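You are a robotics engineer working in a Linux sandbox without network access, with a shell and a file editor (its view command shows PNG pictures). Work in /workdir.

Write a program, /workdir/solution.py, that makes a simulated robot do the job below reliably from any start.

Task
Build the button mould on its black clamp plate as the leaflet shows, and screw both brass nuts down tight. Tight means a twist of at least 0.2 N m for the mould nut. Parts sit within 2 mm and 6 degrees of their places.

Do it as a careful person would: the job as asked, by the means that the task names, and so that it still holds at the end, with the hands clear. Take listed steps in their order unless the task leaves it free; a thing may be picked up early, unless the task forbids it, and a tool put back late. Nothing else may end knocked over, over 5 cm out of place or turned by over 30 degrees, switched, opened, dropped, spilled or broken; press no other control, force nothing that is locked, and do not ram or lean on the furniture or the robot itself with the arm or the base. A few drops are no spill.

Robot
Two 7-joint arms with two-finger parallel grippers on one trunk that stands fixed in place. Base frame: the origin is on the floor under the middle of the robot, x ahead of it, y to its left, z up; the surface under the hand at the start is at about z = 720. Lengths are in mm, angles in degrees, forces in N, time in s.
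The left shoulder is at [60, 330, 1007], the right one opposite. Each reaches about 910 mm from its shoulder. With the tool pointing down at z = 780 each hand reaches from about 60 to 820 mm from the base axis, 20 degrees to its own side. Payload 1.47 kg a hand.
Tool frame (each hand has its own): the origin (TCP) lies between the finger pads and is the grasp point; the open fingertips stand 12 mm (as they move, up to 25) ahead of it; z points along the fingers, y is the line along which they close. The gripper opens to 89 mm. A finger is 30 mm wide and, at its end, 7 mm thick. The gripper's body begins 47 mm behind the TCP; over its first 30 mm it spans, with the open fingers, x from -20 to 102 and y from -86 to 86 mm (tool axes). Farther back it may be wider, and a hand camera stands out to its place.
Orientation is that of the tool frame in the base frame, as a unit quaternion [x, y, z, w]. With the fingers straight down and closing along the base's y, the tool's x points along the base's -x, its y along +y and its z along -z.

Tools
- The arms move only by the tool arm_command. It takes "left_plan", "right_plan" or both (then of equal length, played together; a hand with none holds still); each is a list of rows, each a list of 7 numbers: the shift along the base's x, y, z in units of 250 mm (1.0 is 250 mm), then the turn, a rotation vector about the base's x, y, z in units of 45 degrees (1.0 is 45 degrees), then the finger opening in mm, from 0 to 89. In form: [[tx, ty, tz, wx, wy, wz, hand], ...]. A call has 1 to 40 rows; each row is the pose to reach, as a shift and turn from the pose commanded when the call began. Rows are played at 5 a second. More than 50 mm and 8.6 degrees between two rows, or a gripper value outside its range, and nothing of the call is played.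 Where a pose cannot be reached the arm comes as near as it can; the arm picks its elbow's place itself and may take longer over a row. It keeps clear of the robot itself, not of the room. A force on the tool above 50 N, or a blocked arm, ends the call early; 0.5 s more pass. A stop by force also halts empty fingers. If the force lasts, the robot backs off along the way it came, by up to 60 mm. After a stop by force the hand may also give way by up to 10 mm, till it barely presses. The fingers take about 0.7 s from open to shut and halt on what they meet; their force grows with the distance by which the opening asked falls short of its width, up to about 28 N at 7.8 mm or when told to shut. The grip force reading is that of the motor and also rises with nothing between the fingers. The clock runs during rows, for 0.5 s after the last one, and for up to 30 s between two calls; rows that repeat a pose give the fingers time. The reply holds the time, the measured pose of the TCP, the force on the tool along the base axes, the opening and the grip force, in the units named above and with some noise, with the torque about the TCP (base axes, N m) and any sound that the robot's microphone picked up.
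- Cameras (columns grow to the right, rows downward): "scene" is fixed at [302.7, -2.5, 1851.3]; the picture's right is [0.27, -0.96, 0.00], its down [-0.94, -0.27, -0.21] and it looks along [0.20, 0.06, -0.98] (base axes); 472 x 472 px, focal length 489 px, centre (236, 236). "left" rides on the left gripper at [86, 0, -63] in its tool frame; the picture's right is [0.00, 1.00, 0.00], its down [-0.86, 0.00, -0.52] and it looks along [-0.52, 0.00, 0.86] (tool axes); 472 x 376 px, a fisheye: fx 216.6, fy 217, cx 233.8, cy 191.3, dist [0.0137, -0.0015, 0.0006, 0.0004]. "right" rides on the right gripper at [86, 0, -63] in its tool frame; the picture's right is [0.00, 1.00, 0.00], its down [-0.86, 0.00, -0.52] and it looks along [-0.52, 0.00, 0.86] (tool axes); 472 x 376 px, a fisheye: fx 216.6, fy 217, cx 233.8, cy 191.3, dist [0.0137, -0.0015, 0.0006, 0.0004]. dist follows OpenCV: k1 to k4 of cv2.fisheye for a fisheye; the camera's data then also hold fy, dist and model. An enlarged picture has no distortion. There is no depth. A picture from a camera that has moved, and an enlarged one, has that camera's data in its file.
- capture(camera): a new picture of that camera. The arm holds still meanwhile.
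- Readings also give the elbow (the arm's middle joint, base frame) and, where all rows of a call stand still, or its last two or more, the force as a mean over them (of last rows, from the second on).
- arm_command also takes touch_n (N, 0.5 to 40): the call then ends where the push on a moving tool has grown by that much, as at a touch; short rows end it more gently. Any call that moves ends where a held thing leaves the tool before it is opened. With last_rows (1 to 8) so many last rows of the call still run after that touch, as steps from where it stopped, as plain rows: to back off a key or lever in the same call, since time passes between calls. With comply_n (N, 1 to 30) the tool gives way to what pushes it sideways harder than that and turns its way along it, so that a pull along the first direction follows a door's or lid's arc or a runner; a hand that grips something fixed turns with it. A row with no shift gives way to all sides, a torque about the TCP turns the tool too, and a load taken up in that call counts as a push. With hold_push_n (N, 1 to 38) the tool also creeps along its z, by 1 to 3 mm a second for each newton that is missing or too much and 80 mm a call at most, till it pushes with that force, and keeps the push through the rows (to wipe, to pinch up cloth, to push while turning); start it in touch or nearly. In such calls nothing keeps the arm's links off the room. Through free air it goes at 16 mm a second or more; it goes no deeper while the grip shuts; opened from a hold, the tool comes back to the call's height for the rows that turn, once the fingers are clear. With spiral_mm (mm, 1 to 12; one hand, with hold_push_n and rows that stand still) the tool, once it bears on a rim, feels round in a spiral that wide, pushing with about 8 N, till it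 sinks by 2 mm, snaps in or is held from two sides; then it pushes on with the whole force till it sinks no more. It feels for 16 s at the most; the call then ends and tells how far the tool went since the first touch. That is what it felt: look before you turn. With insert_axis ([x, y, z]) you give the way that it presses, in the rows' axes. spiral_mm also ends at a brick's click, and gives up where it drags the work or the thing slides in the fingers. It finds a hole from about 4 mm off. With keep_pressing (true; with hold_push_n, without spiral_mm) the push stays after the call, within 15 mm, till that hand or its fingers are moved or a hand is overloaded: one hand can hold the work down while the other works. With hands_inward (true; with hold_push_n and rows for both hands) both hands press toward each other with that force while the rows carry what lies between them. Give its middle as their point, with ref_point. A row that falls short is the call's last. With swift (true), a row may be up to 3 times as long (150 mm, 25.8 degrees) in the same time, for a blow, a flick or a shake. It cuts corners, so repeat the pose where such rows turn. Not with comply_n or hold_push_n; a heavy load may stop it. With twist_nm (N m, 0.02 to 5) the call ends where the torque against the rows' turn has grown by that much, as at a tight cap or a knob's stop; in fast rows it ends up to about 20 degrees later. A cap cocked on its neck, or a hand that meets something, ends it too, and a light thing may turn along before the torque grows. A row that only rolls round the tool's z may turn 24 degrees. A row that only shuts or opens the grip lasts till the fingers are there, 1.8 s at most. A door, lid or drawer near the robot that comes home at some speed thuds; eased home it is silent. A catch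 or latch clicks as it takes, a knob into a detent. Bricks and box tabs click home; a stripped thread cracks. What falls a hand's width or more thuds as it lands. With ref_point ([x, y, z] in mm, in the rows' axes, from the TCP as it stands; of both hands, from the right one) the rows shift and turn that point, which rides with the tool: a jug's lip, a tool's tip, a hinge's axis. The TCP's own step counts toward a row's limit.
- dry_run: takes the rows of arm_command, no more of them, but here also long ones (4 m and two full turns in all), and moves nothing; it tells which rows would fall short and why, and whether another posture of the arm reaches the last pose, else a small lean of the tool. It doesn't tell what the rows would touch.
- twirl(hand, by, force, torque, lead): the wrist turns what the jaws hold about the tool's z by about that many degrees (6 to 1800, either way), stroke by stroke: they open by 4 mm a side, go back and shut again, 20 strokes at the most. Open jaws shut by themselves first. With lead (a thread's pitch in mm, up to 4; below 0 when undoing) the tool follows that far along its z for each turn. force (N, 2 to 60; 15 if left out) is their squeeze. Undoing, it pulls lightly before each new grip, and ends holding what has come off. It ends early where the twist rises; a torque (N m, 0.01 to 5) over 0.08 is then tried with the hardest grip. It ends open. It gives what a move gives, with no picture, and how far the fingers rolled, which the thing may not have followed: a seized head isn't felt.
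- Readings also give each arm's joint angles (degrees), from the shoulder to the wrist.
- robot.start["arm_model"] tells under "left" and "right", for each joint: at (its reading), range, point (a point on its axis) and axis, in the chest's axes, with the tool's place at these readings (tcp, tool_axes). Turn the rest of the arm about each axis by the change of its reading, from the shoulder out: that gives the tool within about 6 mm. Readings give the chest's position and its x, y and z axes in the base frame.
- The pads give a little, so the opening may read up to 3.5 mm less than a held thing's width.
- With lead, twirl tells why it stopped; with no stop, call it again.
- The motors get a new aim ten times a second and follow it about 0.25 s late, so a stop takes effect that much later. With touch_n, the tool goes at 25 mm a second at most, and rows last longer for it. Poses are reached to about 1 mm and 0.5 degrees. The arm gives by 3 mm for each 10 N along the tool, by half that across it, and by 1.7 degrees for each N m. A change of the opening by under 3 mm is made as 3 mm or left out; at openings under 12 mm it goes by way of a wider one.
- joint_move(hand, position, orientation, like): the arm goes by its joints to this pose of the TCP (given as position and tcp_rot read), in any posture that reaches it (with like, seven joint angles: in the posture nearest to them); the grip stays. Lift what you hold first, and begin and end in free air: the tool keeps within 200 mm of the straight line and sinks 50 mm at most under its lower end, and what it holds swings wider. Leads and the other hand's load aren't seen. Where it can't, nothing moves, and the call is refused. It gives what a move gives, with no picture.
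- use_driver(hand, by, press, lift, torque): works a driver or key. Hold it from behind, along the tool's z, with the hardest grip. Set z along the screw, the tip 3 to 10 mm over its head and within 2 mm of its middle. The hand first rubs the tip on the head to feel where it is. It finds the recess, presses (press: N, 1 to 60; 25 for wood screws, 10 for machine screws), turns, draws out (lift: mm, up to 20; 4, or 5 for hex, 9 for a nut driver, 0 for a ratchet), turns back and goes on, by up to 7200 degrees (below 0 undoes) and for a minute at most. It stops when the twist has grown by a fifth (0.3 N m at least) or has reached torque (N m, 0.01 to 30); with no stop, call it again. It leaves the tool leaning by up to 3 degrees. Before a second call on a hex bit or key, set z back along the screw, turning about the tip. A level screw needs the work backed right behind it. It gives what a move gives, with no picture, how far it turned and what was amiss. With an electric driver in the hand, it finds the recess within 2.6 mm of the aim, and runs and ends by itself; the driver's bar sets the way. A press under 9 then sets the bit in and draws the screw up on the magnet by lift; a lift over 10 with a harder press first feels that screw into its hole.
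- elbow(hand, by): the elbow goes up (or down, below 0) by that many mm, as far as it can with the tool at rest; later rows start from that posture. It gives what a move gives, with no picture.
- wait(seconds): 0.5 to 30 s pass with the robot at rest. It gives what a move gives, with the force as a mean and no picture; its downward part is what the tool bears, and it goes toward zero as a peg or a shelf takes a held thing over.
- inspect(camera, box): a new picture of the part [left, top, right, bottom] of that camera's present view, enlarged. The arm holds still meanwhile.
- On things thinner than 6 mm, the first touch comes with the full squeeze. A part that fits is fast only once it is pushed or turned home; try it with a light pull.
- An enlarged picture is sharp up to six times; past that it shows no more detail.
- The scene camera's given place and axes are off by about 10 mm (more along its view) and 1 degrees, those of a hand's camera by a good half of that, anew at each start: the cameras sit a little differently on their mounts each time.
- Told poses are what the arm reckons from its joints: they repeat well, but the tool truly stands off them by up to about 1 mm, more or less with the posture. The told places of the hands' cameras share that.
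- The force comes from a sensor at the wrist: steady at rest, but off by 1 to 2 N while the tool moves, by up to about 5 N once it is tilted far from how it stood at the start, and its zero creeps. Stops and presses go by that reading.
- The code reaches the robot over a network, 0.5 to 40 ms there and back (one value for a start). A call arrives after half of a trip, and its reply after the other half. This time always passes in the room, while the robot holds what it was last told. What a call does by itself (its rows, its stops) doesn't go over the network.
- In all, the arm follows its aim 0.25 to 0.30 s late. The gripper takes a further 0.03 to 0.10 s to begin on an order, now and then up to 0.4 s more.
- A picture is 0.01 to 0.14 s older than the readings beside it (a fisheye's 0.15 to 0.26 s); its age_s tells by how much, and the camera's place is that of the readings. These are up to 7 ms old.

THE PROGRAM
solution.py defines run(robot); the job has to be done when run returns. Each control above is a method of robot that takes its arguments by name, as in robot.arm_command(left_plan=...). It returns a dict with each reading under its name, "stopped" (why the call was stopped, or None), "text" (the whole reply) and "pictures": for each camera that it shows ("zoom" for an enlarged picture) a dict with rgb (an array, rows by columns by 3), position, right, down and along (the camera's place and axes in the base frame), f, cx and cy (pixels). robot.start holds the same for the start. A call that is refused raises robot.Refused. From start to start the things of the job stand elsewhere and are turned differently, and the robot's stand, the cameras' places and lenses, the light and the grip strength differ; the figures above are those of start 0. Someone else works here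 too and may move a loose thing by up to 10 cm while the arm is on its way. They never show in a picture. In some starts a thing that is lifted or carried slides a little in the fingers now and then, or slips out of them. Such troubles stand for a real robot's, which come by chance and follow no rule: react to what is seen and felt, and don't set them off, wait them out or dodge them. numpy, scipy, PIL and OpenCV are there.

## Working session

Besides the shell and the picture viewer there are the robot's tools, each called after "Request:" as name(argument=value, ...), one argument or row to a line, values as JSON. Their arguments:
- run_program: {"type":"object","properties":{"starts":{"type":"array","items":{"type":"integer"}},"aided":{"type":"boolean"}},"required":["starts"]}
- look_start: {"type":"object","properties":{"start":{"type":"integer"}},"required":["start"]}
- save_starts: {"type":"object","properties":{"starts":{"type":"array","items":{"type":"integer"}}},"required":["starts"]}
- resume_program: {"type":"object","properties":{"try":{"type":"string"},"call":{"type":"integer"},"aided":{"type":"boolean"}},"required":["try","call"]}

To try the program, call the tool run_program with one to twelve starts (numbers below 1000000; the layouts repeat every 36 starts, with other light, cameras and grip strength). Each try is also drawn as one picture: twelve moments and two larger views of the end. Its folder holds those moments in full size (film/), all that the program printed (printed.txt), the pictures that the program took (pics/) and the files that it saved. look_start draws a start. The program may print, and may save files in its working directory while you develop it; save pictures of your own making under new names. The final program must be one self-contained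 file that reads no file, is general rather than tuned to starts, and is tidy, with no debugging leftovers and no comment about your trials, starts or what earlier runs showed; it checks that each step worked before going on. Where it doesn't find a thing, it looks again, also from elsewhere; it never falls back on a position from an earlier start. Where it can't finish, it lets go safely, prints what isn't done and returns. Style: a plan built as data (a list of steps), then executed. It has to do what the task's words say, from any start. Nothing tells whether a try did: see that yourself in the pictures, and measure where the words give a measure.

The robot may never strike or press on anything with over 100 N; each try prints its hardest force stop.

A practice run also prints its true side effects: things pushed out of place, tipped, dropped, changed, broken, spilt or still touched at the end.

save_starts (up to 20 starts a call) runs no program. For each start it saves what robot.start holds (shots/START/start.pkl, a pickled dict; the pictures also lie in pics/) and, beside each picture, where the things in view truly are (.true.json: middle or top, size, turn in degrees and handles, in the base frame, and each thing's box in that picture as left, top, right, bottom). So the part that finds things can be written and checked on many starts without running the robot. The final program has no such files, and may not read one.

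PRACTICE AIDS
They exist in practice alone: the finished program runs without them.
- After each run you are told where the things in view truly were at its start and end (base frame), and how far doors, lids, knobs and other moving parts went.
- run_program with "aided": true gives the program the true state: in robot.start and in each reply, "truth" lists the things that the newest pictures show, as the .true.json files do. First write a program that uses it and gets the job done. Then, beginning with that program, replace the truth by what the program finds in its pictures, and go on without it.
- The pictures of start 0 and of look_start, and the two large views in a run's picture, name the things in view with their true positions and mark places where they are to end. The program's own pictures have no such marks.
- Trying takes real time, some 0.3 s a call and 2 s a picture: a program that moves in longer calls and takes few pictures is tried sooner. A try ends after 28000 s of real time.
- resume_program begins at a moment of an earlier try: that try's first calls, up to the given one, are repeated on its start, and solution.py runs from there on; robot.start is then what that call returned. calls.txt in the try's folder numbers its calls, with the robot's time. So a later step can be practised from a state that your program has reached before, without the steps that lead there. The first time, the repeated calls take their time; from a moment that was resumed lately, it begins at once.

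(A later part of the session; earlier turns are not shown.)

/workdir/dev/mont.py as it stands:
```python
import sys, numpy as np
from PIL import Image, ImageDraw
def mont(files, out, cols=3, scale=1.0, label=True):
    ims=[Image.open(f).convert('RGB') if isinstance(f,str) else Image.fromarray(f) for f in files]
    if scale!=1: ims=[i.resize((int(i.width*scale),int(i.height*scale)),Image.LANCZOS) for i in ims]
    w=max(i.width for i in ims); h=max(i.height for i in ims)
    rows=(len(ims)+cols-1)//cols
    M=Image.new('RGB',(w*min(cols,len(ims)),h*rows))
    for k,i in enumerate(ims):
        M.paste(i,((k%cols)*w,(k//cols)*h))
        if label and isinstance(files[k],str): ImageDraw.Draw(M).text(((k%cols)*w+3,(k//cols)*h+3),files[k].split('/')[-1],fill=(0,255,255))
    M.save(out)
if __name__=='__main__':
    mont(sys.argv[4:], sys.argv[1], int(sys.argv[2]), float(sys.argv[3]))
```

View /tmp/m.png

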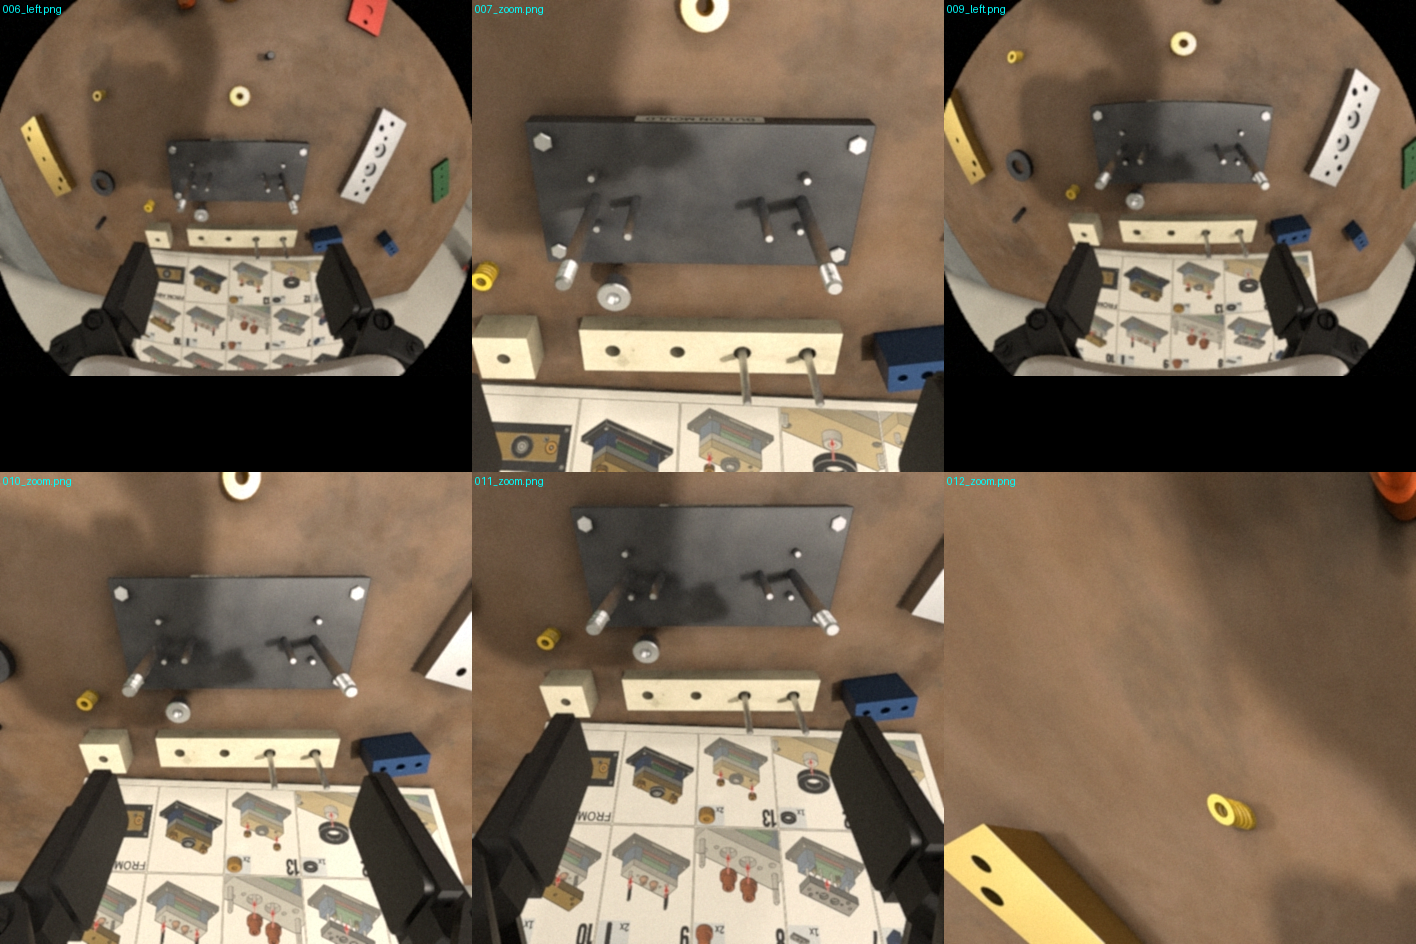

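```bash
cd /workdir; cat > dev/lib0.py <<'EOF'
import numpy as np, time, os, sys, pickle, cv2
from scipy.spatial.transform import Rotation as Rot
from PIL import Image
np.set_printoptions(suppress=True, linewidth=200)
DOWN=np.diag([-1.,1,-1])
def rz(a): return Rot.from_euler('z',a,degrees=True).as_matrix()
def ry(a): return Rot.from_euler('y',a,degrees=True).as_matrix()
def rx(a): return Rot.from_euler('x',a,degrees=True).as_matrix()
LOG=open('log.txt','w')
def log(*a): print(*a,file=LOG,flush=True)
def project(pic,P):
    d=np.atleast_2d(P)-pic['position']
    x,y,z=d@pic['right'],d@pic['down'],d@pic['along']
    if 'dist' in pic:
        r=np.hypot(x,y); th=np.arctan2(r,z); k=pic['dist']
        td=th*(1+k[0]*th**2+k[1]*th**4+k[2]*th**6+k[3]*th**8)/np.maximum(r,1e-9)
        return np.c_[pic['cx']+pic['f']*x*td,pic['cy']+pic['fy']*y*td]
    return np.c_[pic['cx']+pic['f']*x/z,pic['cy']+pic['f']*y/z]
class A:
    def __init__(s,robot):
        s.r=robot; s.last=robot.start; s.open={h:robot.start[h+'_opening'] for h in('left','right')}; s.pics=[]; s.base=dict(robot.start['pictures'])
    def pose(s,h): return np.array(s.last[h+'_position']), Rot.from_quat(s.last[h+'_tcp_rot']).as_matrix()
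    def move(s,h,p,R,op=None,step=40,hold=1,**kw):
        if op is not None: s.open[h]=op
        p0,R0=s.pose(h); d=np.array(p)-p0; w=Rot.from_matrix(R@R0.T).as_rotvec(degrees=True)
        n=int(max(1,np.ceil(np.linalg.norm(d)/step),np.ceil(np.linalg.norm(w)/8)))
        rows=[list(d*k/n/250)+list(w*k/n/45)+[s.open[h]] for k in list(range(1,n+1))+[n]*hold]
        t=time.time()
        s.last=s.r.arm_command(**{h+'_plan':rows},**kw)
        p1,R1=s.pose(h)
        log('move',h,np.round(p,1),'err',np.round(p1-p,2),np.round(Rot.from_matrix(R1@R.T).as_rotvec(degrees=True),2),'t %.2f'%(time.time()-t),s.last['clock'],s.last['stopped'],s.last[h+'_force'],s.last[h+'_opening'],s.last[h+'_joint angles'])
        return s.last
    def cam(s,h):
        if h=='scene': return s.base['scene']
        p,R=s.pose(h); c=dict(s.base[h]); c['position']=p+R@[86,0,-63.3]; c['right']=R@[0,1,0]; c['down']=R@[-.8552,0,-.518]; c['along']=R@[-.518,0,.8552]
        return c
    def zoom(s,h,P,rad,tag=''):
        c=s.cam(h); uv=project(c,P)[0]; r=rad*c['f']/np.linalg.norm(P-c['position'])
        H,W=c['rgb'].shape[:2]
        box=[max(0,uv[0]-r),max(0,uv[1]-r),min(W,uv[0]+r),min(H,uv[1]+r)]
        pic=s.r.inspect(camera=h,box=[float(b) for b in box])['pictures']['zoom']
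        pic['tag']=tag; pic['hand']=h; pic['read']={k:v for k,v in s.last.items() if k not in('pictures','text')}
        s.pics.append(pic); return pic
    def capture(s,h,tag=''):
        pic=s.r.capture(camera=h)['pictures'][h]
        pic['tag']=tag; pic['hand']=h; pic['read']={k:v for k,v in s.last.items() if k not in('pictures','text')}
        s.pics.append(pic); return pic
    def save(s): pickle.dump(s.pics,open('pics.pkl','wb'))
EOF
cat > solution.py <<'EOF'
import sys; sys.path.insert(0,'/workdir/dev')
from lib0 import *
def run(robot):
    a=A(robot)
    h='left'
    P=np.array([380,520,1000.])
    a.move(h,P,DOWN)
    def raw(rows,**kw):
        a.last=robot.arm_command(left_plan=rows,**kw); log(len(rows),rows[-1],a.last['left_position'],a.last['left_tcp_rot'],a.last['clock'],a.last['left_force'],a.last['left_moment'])
    for k in range(6): raw([[0,0,0,0,0,0,89]])
    for k in range(4): raw([[0,0,0,0,0,0,89]]*4)
    for k in range(3):
        a.last=robot.wait(seconds=0.5); log('wait',a.last['left_position'],a.last['left_tcp_rot'],a.last['left_force'],a.last['left_moment'])
    for k in range(8): raw([[0.2/250,0,0,0,0,0,89]])
    for k in range(8): raw([[0,0,-1/250,0,0,0,89]]*2)
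    for k in range(6): raw([[0,0,10/250*(-1)**k,0,0,0,89]]*2)
    for k in range(6): raw([[0,0,10/250*(-1)**k,0,0,0,89]]*2,touch_n=3)
    for k in range(4): raw([[0,0,0,0,0,0.1/45,89]]*2)
    a.move(h,P,rz(-18)@DOWN)
    for op in (89,30):
        a.move(h,P,rz(-18)@DOWN,op=op,hold=4); a.zoom('scene',P+[-30,0,50],110,f'side{op}')
    a.zoom('scene',P+[-30,0,130],220,f'sidewide')
    for op in (89,70,54,30,14,0):
        a.move(h,P,rz(72)@DOWN,op=op,hold=4); a.zoom('scene',P+[0,0,50],110,f'front{op}')
    a.zoom('scene',P+[0,0,130],220,f'frontwide')
    a.zoom('scene',np.array([620,0,770.]),70,f'mould')
    a.save()
EOF
```

```text
(no output)
```

Request:
run_program(
  starts=[16],
  aided=true,
)

```text
start 16: the program ran to its end; ended at 62 s after 66 calls; force stops 0; side effects: none; picture: runs/005_start16/film.png
truly, at the start (base frame, mm): ejector plate middle [474.0, 67.0, 725.0], turned 93.0 degrees; retainer plate middle [446.0, 306.0, 725.0], turned -31.0 degrees; core plate middle [336.0, -5.0, 729.0], turned -113.0 degrees; cavity plate middle [552.0, -225.0, 731.0], turned -5.0 degrees; riser block middle [656.0, 179.0, 738.0], turned -1.0 degrees; ejector pin middle [735.0, 32.0, 754.0], turned -90.0 degrees; return spring middle [800.0, 256.0, 728.0], turned 31.0 degrees; core insert middle [677.0, -28.0, 730.0], turned -138.0 degrees; guide pillar middle [678.0, 72.0, 738.0], turned 127.0 degrees; riser block middle [704.0, 244.0, 738.0], turned -76.0 degrees; ejector pin middle [735.0, -16.0, 754.0], turned -90.0 degrees; return spring middle [607.0, 112.0, 728.0], turned -99.0 degrees; core insert middle [485.0, -71.0, 730.0], turned -89.0 degrees; guide pillar middle [702.0, -175.0, 738.0], turned 177.0 degrees; sprue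 bush middle [681.0, -268.0, 737.0], turned 102.0 degrees; locating ring middle [536.0, -375.0, 725.0], turned -96.0 degrees
truly, at the end (base frame, mm): ejector plate middle [474.0, 67.0, 725.0], turned 93.0 degrees; retainer plate middle [446.0, 306.0, 725.0], turned -31.0 degrees; core plate middle [336.0, -5.0, 729.0], turned -113.0 degrees; cavity plate middle [552.0, -225.0, 731.0], turned -5.0 degrees; riser block middle [656.0, 179.0, 738.0], turned -1.0 degrees; ejector pin middle [735.0, 32.0, 754.0], turned -90.0 degrees; return spring middle [800.0, 256.0, 728.0], turned 31.0 degrees; core insert middle [677.0, -28.0, 730.0], turned -138.0 degrees; guide pillar middle [678.0, 72.0, 738.0], turned 127.0 degrees; riser block middle [704.0, 244.0, 738.0], turned -76.0 degrees; ejector pin middle [735.0, -16.0, 754.0], turned -90.0 degrees; return spring middle [607.0, 112.0, 728.0], turned -99.0 degrees; core insert middle [485.0, -71.0, 730.0], turned -89.0 degrees; guide pillar middle [702.0, -175.0, 738.0], turned 177.0 degrees; sprue bush middle [681.0, -268.0, 737.0], turned 102.0 degrees; locating ring middle [536.0, -375.0, 725.0], turned -96.0 degrees
```

```bash
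cd /workdir; d=$(ls -d runs/* | tail -1); cat $d/log.txt; python3 dev/mont.py /tmp/m.png 4 0.9 $d/pics/*zoom.png
```

```text
move left [ 380.  520. 1000.] err [-0.2  0.  -0.4] [ 0.   -0.11  0.11] t 1.27 2.5 None [0.0, -0.3, 0.0] 88.7 [53.7, -57.4, -59.0, 127.6, -46.3, 90.8, -169.0]
1 [0, 0, 0, 0, 0, 0, 89] [379.8, 520.1, 999.5] [-0.001, 1.0, 0.0, 0.001] 3.2 [0.1, 0.0, 0.1] [0.0, 0.02, 0.0]
1 [0, 0, 0, 0, 0, 0, 89] [379.8, 520.1, 999.5] [-0.001, 1.0, 0.0, 0.001] 4.0 [0.0, -0.2, -0.2] [0.03, 0.0, 0.0]
1 [0, 0, 0, 0, 0, 0, 89] [379.8, 520.1, 999.5] [-0.001, 1.0, 0.0, 0.001] 4.7 [0.1, -0.2, -0.2] [0.03, 0.01, 0.0]
1 [0, 0, 0, 0, 0, 0, 89] [379.8, 520.1, 999.5] [-0.001, 1.0, 0.0, 0.001] 5.5 [0.2, -0.2, -0.2] [0.03, 0.04, 0.0]
1 [0, 0, 0, 0, 0, 0, 89] [379.8, 520.1, 999.5] [-0.001, 1.0, 0.0, 0.001] 6.2 [0.0, -0.2, -0.1] [0.03, 0.0, 0.0]
1 [0, 0, 0, 0, 0, 0, 89] [379.8, 520.1, 999.5] [-0.001, 1.0, 0.0, 0.001] 7.0 [0.2, -0.1, -0.1] [0.02, 0.02, 0.0]
4 [0, 0, 0, 0, 0, 0, 89] [379.8, 520.1, 999.5] [-0.001, 1.0, 0.0, 0.001] 8.3 [0.3, -0.2, -0.1] [0.04, 0.04, 0.0]
4 [0, 0, 0, 0, 0, 0, 89] [379.8, 520.1, 999.5] [-0.001, 1.0, 0.0, 0.001] 9.7 [-0.1, -0.3, -0.2] [0.05, -0.01, 0.0]
4 [0, 0, 0, 0, 0, 0, 89] [379.8, 520.1, 999.5] [-0.001, 1.0, 0.0, 0.001] 11.0 [0.1, -0.1, 0.0] [0.02, 0.02, 0.0]
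4 [0, 0, 0, 0, 0, 0, 89] [379.8, 520.1, 999.5] [-0.001, 1.0, 0.0, 0.001] 12.4 [0.1, -0.1, -0.1] [0.01, 0.01, 0.0]
wait [379.8, 520.1, 999.5] [-0.001, 1.0, 0.0, 0.001] [0.2, 0.1, -0.1] [-0.01, 0.03, 0.0]
wait [379.8, 520.1, 999.5] [-0.001, 1.0, 0.0, 0.001] [0.3, -0.1, -0.3] [0.02, 0.05, 0.0]
wait [379.8, 520.1, 999.5] [-0.001, 1.0, 0.0, 0.001] [0.3, 0.0, -0.3] [0.01, 0.04, 0.0]
1 [0.0008, 0, 0, 0, 0, 0, 89] [379.8, 520.1, 999.5] [-0.001, 1.0, 0.0, 0.001] 16.2 [0.3, -0.2, -0.2] [0.03, 0.05, 0.0]
1 [0.0008, 0, 0, 0, 0, 0, 89] [380.8, 520.3, 999.6] [0.0, 1.0, 0.0, 0.001] 17.0 [0.2, -0.1, 0.2] [0.02, 0.03, 0.0]
1 [0.0008, 0, 0, 0, 0, 0, 89] [380.7, 520.3, 999.6] [-0.001, 1.0, 0.0, 0.001] 17.7 [0.2, -0.1, -0.2] [0.02, 0.03, 0.0]
1 [0.0008, 0, 0, 0, 0, 0, 89] [380.7, 520.3, 999.6] [-0.001, 1.0, 0.0, 0.001] 18.5 [0.1, -0.1, -0.1] [0.02, 0.03, 0.0]
1 [0.0008, 0, 0, 0, 0, 0, 89] [380.7, 520.3, 999.6] [-0.001, 1.0, 0.0, 0.001] 19.2 [0.3, 0.0, -0.1] [0.0, 0.04, 0.0]
1 [0.0008, 0, 0, 0, 0, 0, 89] [380.7, 520.3, 999.6] [-0.001, 1.0, 0.0, 0.001] 19.9 [0.3, -0.2, 0.0] [0.03, 0.05, 0.0]
1 [0.0008, 0, 0, 0, 0, 0, 89] [380.7, 520.3, 999.6] [-0.001, 1.0, 0.0, 0.001] 20.7 [0.3, 0.0, 0.0] [0.0, 0.04, 0.0]
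1 [0.0008, 0, 0, 0, 0, 0, 89] [381.9, 519.5, 999.7] [-0.001, 1.0, 0.0, 0.001] 21.4 [0.2, -0.1, -0.2] [0.02, 0.03, 0.0]
2 [0, 0, -0.004, 0, 0, 0, 89] [381.8, 519.5, 999.7] [-0.001, 1.0, 0.0, 0.001] 22.4 [0.1, -0.1, -0.2] [0.02, 0.02, 0.0]
2 [0, 0, -0.004, 0, 0, 0, 89] [381.9, 519.7, 998.6] [-0.001, 1.0, 0.0, 0.001] 23.3 [0.2, 0.1, 0.0] [-0.01, 0.03, 0.0]
2 [0, 0, -0.004, 0, 0, 0, 89] [381.8, 519.5, 997.5] [-0.001, 1.0, 0.0, 0.001] 24.3 [0.1, 0.0, 0.0] [-0.01, 0.02, 0.0]
2 [0, 0, -0.004, 0, 0, 0, 89] [382.0, 519.9, 996.7] [-0.001, 1.0, 0.0, 0.001] 25.2 [0.1, -0.1, 0.0] [0.01, 0.02, 0.0]
2 [0, 0, -0.004, 0, 0, 0, 89] [381.8, 519.6, 995.6] [-0.001, 1.0, 0.0, 0.001] 26.2 [0.2, 0.0, 0.2] [0.0, 0.03, 0.01]
2 [0, 0, -0.004, 0, 0, 0, 89] [381.8, 519.7, 994.5] [-0.001, 1.0, 0.0, 0.001] 27.1 [0.3, 0.0, -0.1] [0.0, 0.04, 0.0]
2 [0, 0, -0.004, 0, 0, 0, 89] [381.9, 519.8, 993.6] [-0.001, 1.0, 0.0, 0.001] 28.1 [0.3, -0.2, -0.2] [0.02, 0.05, 0.0]
2 [0, 0, -0.004, 0, 0, 0, 89] [381.9, 520.0, 992.2] [-0.001, 1.0, 0.0, 0.001] 29.0 [0.1, 0.0, -0.1] [-0.01, 0.01, 0.0]
2 [0, 0, 0.04, 0, 0, 0, 89] [381.4, 519.6, 1001.8] [-0.001, 1.0, 0.0, 0.001] 29.9 [0.3, 0.0, -0.1] [0.0, 0.04, -0.01]
2 [0, 0, -0.04, 0, 0, 0, 89] [381.7, 519.7, 992.5] [-0.001, 1.0, 0.0, 0.001] 30.9 [0.0, 0.0, 0.1] [-0.01, 0.01, 0.01]
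2 [0, 0, 0.04, 0, 0, 0, 89] [381.6, 519.5, 1001.6] [0.0, 1.0, 0.0, 0.001] 31.9 [0.2, -0.1, 0.0] [0.0, 0.04, 0.0]
2 [0, 0, -0.04, 0, 0, 0, 89] [381.4, 520.5, 992.0] [-0.001, 1.0, 0.0, 0.001] 32.8 [0.4, 0.2, 0.1] [-0.03, 0.06, 0.0]
2 [0, 0, 0.04, 0, 0, 0, 89] [381.1, 519.9, 1002.6] [-0.001, 1.0, 0.0, 0.001] 33.7 [0.4, -0.1, -0.1] [0.0, 0.06, -0.01]
2 [0, 0, -0.04, 0, 0, 0, 89] [381.8, 519.8, 992.2] [-0.001, 1.0, 0.0, 0.001] 34.7 [0.1, 0.1, 0.1] [-0.02, 0.03, 0.0]
2 [0, 0, 0.04, 0, 0, 0, 89] [381.0, 520.3, 1001.6] [-0.001, 1.0, 0.0, 0.001] 35.8 [0.4, -0.1, 0.0] [0.01, 0.07, -0.01]
2 [0, 0, -0.04, 0, 0, 0, 89] [381.5, 520.2, 992.3] [-0.001, 1.0, 0.0, 0.0] 37.0 [0.3, 0.3, 0.0] [-0.04, 0.05, 0.0]
2 [0, 0, 0.04, 0, 0, 0, 89] [381.1, 519.9, 1002.1] [-0.001, 1.0, 0.0, 0.001] 38.1 [0.4, 0.0, -0.1] [-0.01, 0.07, 0.0]
2 [0, 0, -0.04, 0, 0, 0, 89] [381.4, 520.2, 992.1] [-0.001, 1.0, 0.0, 0.001] 39.3 [0.1, 0.0, 0.0] [-0.01, 0.01, 0.0]
2 [0, 0, 0.04, 0, 0, 0, 89] [381.0, 519.6, 1001.9] [-0.001, 1.0, 0.0, 0.001] 40.4 [0.5, 0.1, 0.0] [-0.02, 0.08, 0.0]
2 [0, 0, -0.04, 0, 0, 0, 89] [381.6, 519.5, 992.4] [-0.001, 1.0, 0.0, 0.001] 41.6 [0.2, -0.1, 0.0] [0.0, 0.04, 0.0]
2 [0, 0, 0, 0, 0, 0.0022222222222222222, 89] [381.6, 519.5, 992.5] [-0.001, 1.0, 0.0, 0.001] 42.5 [0.3, 0.0, -0.3] [0.0, 0.05, 0.0]
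2 [0, 0, 0, 0, 0, 0.0022222222222222222, 89] [381.6, 519.5, 992.5] [-0.001, 1.0, 0.0, 0.001] 43.5 [0.1, 0.0, 0.0] [0.0, 0.02, 0.0]
2 [0, 0, 0, 0, 0, 0.0022222222222222222, 89] [381.6, 519.5, 992.5] [-0.001, 1.0, 0.0, 0.001] 44.4 [0.3, -0.2, 0.1] [0.02, 0.05, 0.0]
2 [0, 0, 0, 0, 0, 0.0022222222222222222, 89] [381.6, 519.5, 992.5] [-0.001, 1.0, 0.0, 0.001] 45.3 [0.1, -0.1, 0.2] [0.01, 0.03, 0.0]
move left [ 380.  520. 1000.] err [0.3 0.5 0. ] [0.04 0.23 0.28] t 0.75 46.7 None [0.5, -0.1, 0.2] 88.7 [68.6, -77.8, -56.1, 124.8, -59.1, 109.3, -175.2]
move left [ 380.  520. 1000.] err [-0.3  0.3 -0.3] [ 0.11 -0.02 -0.06] t 0.74 48.2 None [0.2, 0.1, -0.1] 88.7 [68.3, -78.0, -55.9, 125.2, -59.2, 109.1, -175.5]
move left [ 380.  520. 1000.] err [-0.2  0.1 -0.2] [ 0.1  -0.13 -0.06] t 0.77 49.8 None [0.2, 0.2, 0.2] 29.6 [68.3, -78.0, -55.9, 125.2, -59.2, 109.0, -175.5]
move left [ 380.  520. 1000.] err [ 0.  -0.2  0.1] [-0.09 -0.07  0.02] t 1.82 53.7 None [0.3, -0.1, 0.1] 88.3 [57.3, -62.2, -59.0, 126.8, -49.4, 94.8, -94.2]
move left [ 380.  520. 1000.] err [ 0.  -0.1  0.2] [-0.09 -0.07  0.02] t 1.06 55.3 None [0.4, -0.1, 0.1] 69.5 [57.3, -62.2, -59.0, 126.8, -49.4, 94.8, -94.2]
move left [ 380.  520. 1000.] err [ 0.  -0.1  0.2] [-0.09 -0.07  0.02] t 0.95 56.8 None [0.2, -0.1, 0.1] 53.6 [57.3, -62.2, -59.0, 126.8, -49.4, 94.8, -94.2]
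move left [ 380.  520. 1000.] err [ 0.2 -0.2 -0.1] [0.35 0.11 0.02] t 0.80 58.4 None [0.2, 0.2, 0.2] 29.6 [57.4, -61.9, -58.9, 127.0, -49.6, 94.8, -94.0]
move left [ 380.  520. 1000.] err [ 0.1 -0.1 -0.1] [-0.09 -0.07  0.02] t 0.75 60.0 None [0.4, 0.1, 0.2] 13.7 [57.3, -62.2, -59.0, 126.9, -49.4, 94.7, -94.2]
move left [ 380.  520. 1000.] err [-0.2  0.8 -0.1] [-0.09 -0.07  0.02] t 0.90 61.6 None [0.2, -0.1, 0.1] 0.0 [57.2, -62.2, -59.0, 126.9, -49.5, 94.8, -94.3]
```

View /tmp/m.png

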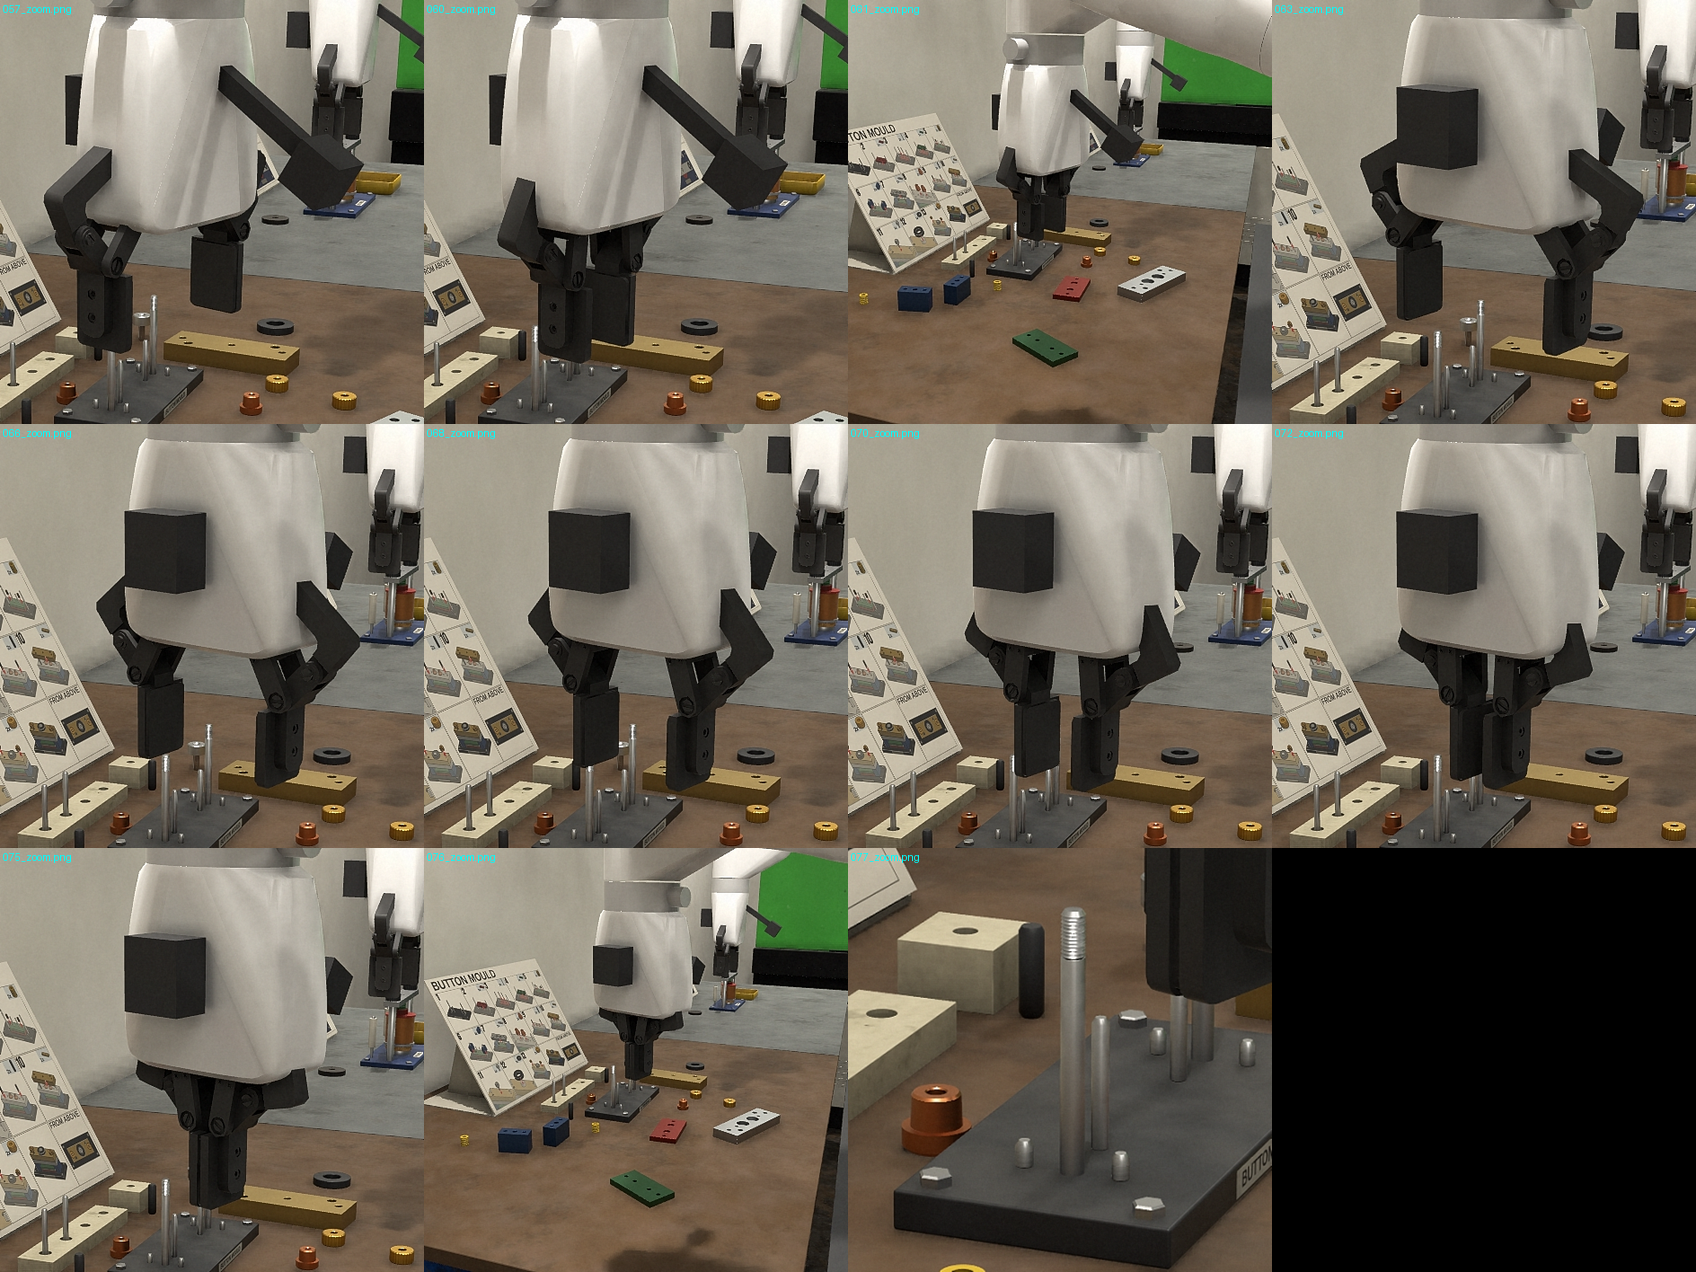

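```bash
cd /workdir; cat > solution.py <<'EOF'
import sys; sys.path.insert(0,'/workdir/dev')
from lib0 import *
def run(robot):
    a=A(robot)
    a.move('right',[380,-400,1050],DOWN)
    def views(h,name,P,rad,z=800,z2=800):
        P=np.array(P,float)
        a.move(h,[P[0]+70,P[1],860],DOWN)
        a.move(h,[P[0]+70,P[1],z],DOWN); a.zoom(h,P,rad,name+'_top')
        a.move(h,[P[0]-10,P[1],z2],DOWN); a.zoom(h,P,rad,name+'_obl')
        a.move(h,[P[0]-10,P[1],860],DOWN)
    h='left'
    views(h,'ejector',[343,226,730],60)
    views(h,'retainer',[615,475,730],60)
    views(h,'core',[578,262,738],90)
    views(h,'pillar',[450,86,745],28)
    views(h,'nut',[512,55,730],28)
    views(h,'insert',[371,-15,730],25)
    a.move(h,[700,213,860],DOWN); a.move(h,[720,213,810],DOWN); a.zoom(h,np.array([734,213,745.]),45,'riser')
    a.move(h,[700,213,860],DOWN)
    for p,yaw in (([690,50,860],0),([620,50,860],0),([560,50,860],0),([620,50,860],60),([620,110,860],90),([620,50,860],120)):
        a.move(h,p,rz(yaw)@DOWN); a.zoom(h,np.array([620,50,750.]),120,'mould')
        if p[0]==620:
            a.zoom(h,np.array([620,105,770.]),55,'mouldL');a.zoom(h,np.array([620,-5,770.]),55,'mouldR')
    a.move(h,[690,80,850],DOWN); a.zoom(h,np.array([735,108,750.]),50,'pins'); a.zoom(h,np.array([672,-4,740.]),30,'sprue'); a.zoom(h,np.array([735,40,735.]),140,'rack')
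    a.move(h,[400,400,1000],DOWN)
    h='right'
    views(h,'spring',[485,-148,728],20)
    views(h,'ring',[632,-182,728],35)
    views(h,'cavity',[572,-297,742],90)
    a.save()
EOF
```

```text
(no output)
```

Request:
run_program(
  starts=[0],
  aided=true,
)

```text
start 0: the program ran to its end; ended at 75 s after 84 calls; force stops 0; side effects: none; picture: runs/006_start0/film.png
truly, at the start (base frame, mm): ejector plate middle [343.0, 226.0, 725.0], turned -14.0 degrees; retainer plate middle [615.0, 475.0, 725.0], turned -145.0 degrees; core plate middle [578.0, 262.0, 729.0], turned 164.0 degrees; cavity plate middle [572.0, -297.0, 731.0], turned -164.0 degrees; riser block middle [762.0, 376.0, 738.0], turned 140.0 degrees; ejector pin middle [735.0, 132.0, 754.0], turned -90.0 degrees; return spring middle [674.0, -97.0, 728.0], turned -150.0 degrees; core insert middle [371.0, -15.0, 730.0], turned -139.0 degrees; guide pillar middle [711.0, -209.0, 738.0], turned -102.0 degrees; riser block middle [734.0, 213.0, 738.0], turned -170.0 degrees; ejector pin middle [735.0, 84.0, 754.0], turned -90.0 degrees; return spring middle [485.0, -148.0, 728.0], turned -48.0 degrees; core insert middle [864.0, -176.0, 730.0], turned 170.0 degrees; guide pillar middle [450.0, 86.0, 738.0], turned 80.0 degrees; sprue bush middle [672.0, -4.0, 737.0], turned 141.0 degrees; locating ring middle [632.0, -182.0, 725.0], turned -56.0 degrees
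truly, at the end (base frame, mm): ejector plate middle [343.0, 226.0, 725.0], turned -14.0 degrees; retainer plate middle [615.0, 475.0, 725.0], turned -145.0 degrees; core plate middle [656.0, 323.0, 729.0], turned 157.0 degrees; cavity plate middle [572.0, -297.0, 731.0], turned -164.0 degrees; riser block middle [762.0, 376.0, 738.0], turned 140.0 degrees; ejector pin middle [735.0, 132.0, 754.0], turned -90.0 degrees; return spring middle [674.0, -97.0, 728.0], turned -150.0 degrees; core insert middle [371.0, -15.0, 730.0], turned -139.0 degrees; guide pillar middle [711.0, -209.0, 738.0], turned -102.0 degrees; riser block middle [734.0, 213.0, 738.0], turned -170.0 degrees; ejector pin middle [735.0, 84.0, 754.0], turned -90.0 degrees; return spring middle [485.0, -148.0, 728.0], turned -48.0 degrees; core insert middle [864.0, -176.0, 730.0], turned 170.0 degrees; sprue bush middle [672.0, -4.0, 737.0], turned 141.0 degrees; locating ring middle [632.0, -182.0, 725.0], turned -56.0 degrees; mould nut middle [502.0, 52.0, 727.0], turned -158.0 degrees
```

```bash
cd /workdir; d=$(ls -d runs/* | tail -1); cut -c1-110 $d/log.txt | awk 'NR%4==0'; python3 - <<EOF
import pickle,sys
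sys.path.insert(0,'dev')
from mont import mont
P=pickle.load(open('$d/pics.pkl','rb'))
print([(i,p['tag'],p['f']) for i,p in enumerate(P)])
mont([p['rgb'] for p in P[:13]]+[p['rgb'] for p in P[-6:-3]],'/tmp/m.png',4,0.9)
mont([p['rgb'] for p in P[13:-6]][:]+[p['rgb'] for p in P[-3:]],'/tmp/m2.png',5,0.8)
EOF
```

```text
move left [333. 226. 800.] err [-0.3 -0.3 -0.3] [0.11 0.23 0.11] t 0.84 6.8 None [0.2, -0.3, -0.2] 89.0 [57.0,
move left [605. 475. 800.] err [-0.8  0.2 -0.3] [0.46 0.   0.34] t 0.67 13.7 None [0.5, -0.1, 0.0] 89.0 [123.5
move left [568. 262. 800.] err [0.8 0.9 0.4] [ 0.   -0.11  0.34] t 0.84 19.1 None [0.6, 0.0, 0.0] 89.0 [134.2,
move left [440.  86. 800.] err [-0.4  0.5  0.2] [0.11 0.   0.23] t 0.93 24.5 None [0.2, 0.0, 0.0] 89.0 [147.7,
move left [502.  55. 800.] err [-0.2 -0.1 -0.2] [-0.11  0.   -0.23] t 0.78 29.5 None [0.1, 0.2, 0.0] 89.0 [159
move left [361. -15. 800.] err [ 0.1 -0.6  0. ] [-0.23  0.    0.  ] t 0.64 34.3 None [0.4, 0.3, 0.1] 89.0 [162
move left [700 213 860] err [0.3 0.9 0.8] [-0.34  0.    0.  ] t 0.83 40.7 None [-0.1, 0.0, -0.1] 89.0 [156.6, 
move left [620  50 860] err [-0.2  0.3 -0.2] [-0.26 -0.02  0.51] t 1.15 47.5 None [0.1, -0.2, 0.0] 89.0 [161.0
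move left [ 400  400 1000] err [-0.3  0.1 -0.3] [ 0.   -0.11  0.  ] t 1.71 58.0 None [0.2, -0.4, -0.4] 89.0 [8
move right [ 475. -148.  860.] err [ 0.  -0.6  0.5] [0. 0. 0.] t 0.87 64.5 None [0.2, -0.3, 0.1] 89.0 [55.4, 6
move right [ 622. -182.  860.] err [ 0.1 -0.7  0.3] [0. 0. 0.] t 0.80 70.2 None [0.3, -0.2, 0.0] 89.0 [24.5, 2
move right [ 562. -297.  860.] err [ 0.1 -0.4  0.4] [0.11 0.   0.  ] t 0.88 75.1 None [0.2, -0.4, 0.0] 89.0 [-
[(0, 'ejector_top', 353.9), (1, 'ejector_obl', 575.9), (2, 'retainer_top', 357.5), (3, 'retainer_obl', 576.8), (4, 'core_top', 138.6), (5, 'core_obl', 305.3), (6, 'pillar_top', 801.2), (7, 'pillar_obl', 1230.6), (8, 'nut_top', 899.1), (9, 'nut_obl', 1344.2), (10, 'insert_top', 1019.3), (11, 'insert_obl', 1514.5), (12, 'riser', 787.7), (13, 'mould', 194.1), (14, 'mould', 265.6), (15, 'mouldL', 663.8), (16, 'mouldR', 662.1), (17, 'mould', 335.7), (18, 'mould', 267.8), (19, 'mouldL', 787.7), (20, 'mouldR', 539.9), (21, 'mould', 196.2), (22, 'mouldL', 684.7), (23, 'mouldR', 464.2), (24, 'mould', 267.8), (25, 'mouldL', 785.4), (26, 'mouldR', 540.2), (27, 'pins', 920.9), (28, 'sprue', 1242.1), (29, 'rack', 243.1), (30, 'spring_top', 1304.8), (31, 'spring_obl', 1760.8), (32, 'ring_top', 716.0), (33, 'ring_obl', 1078.3), (34, 'cavity_top', 110.0), (35, 'cavity_obl', 293.7)]
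```

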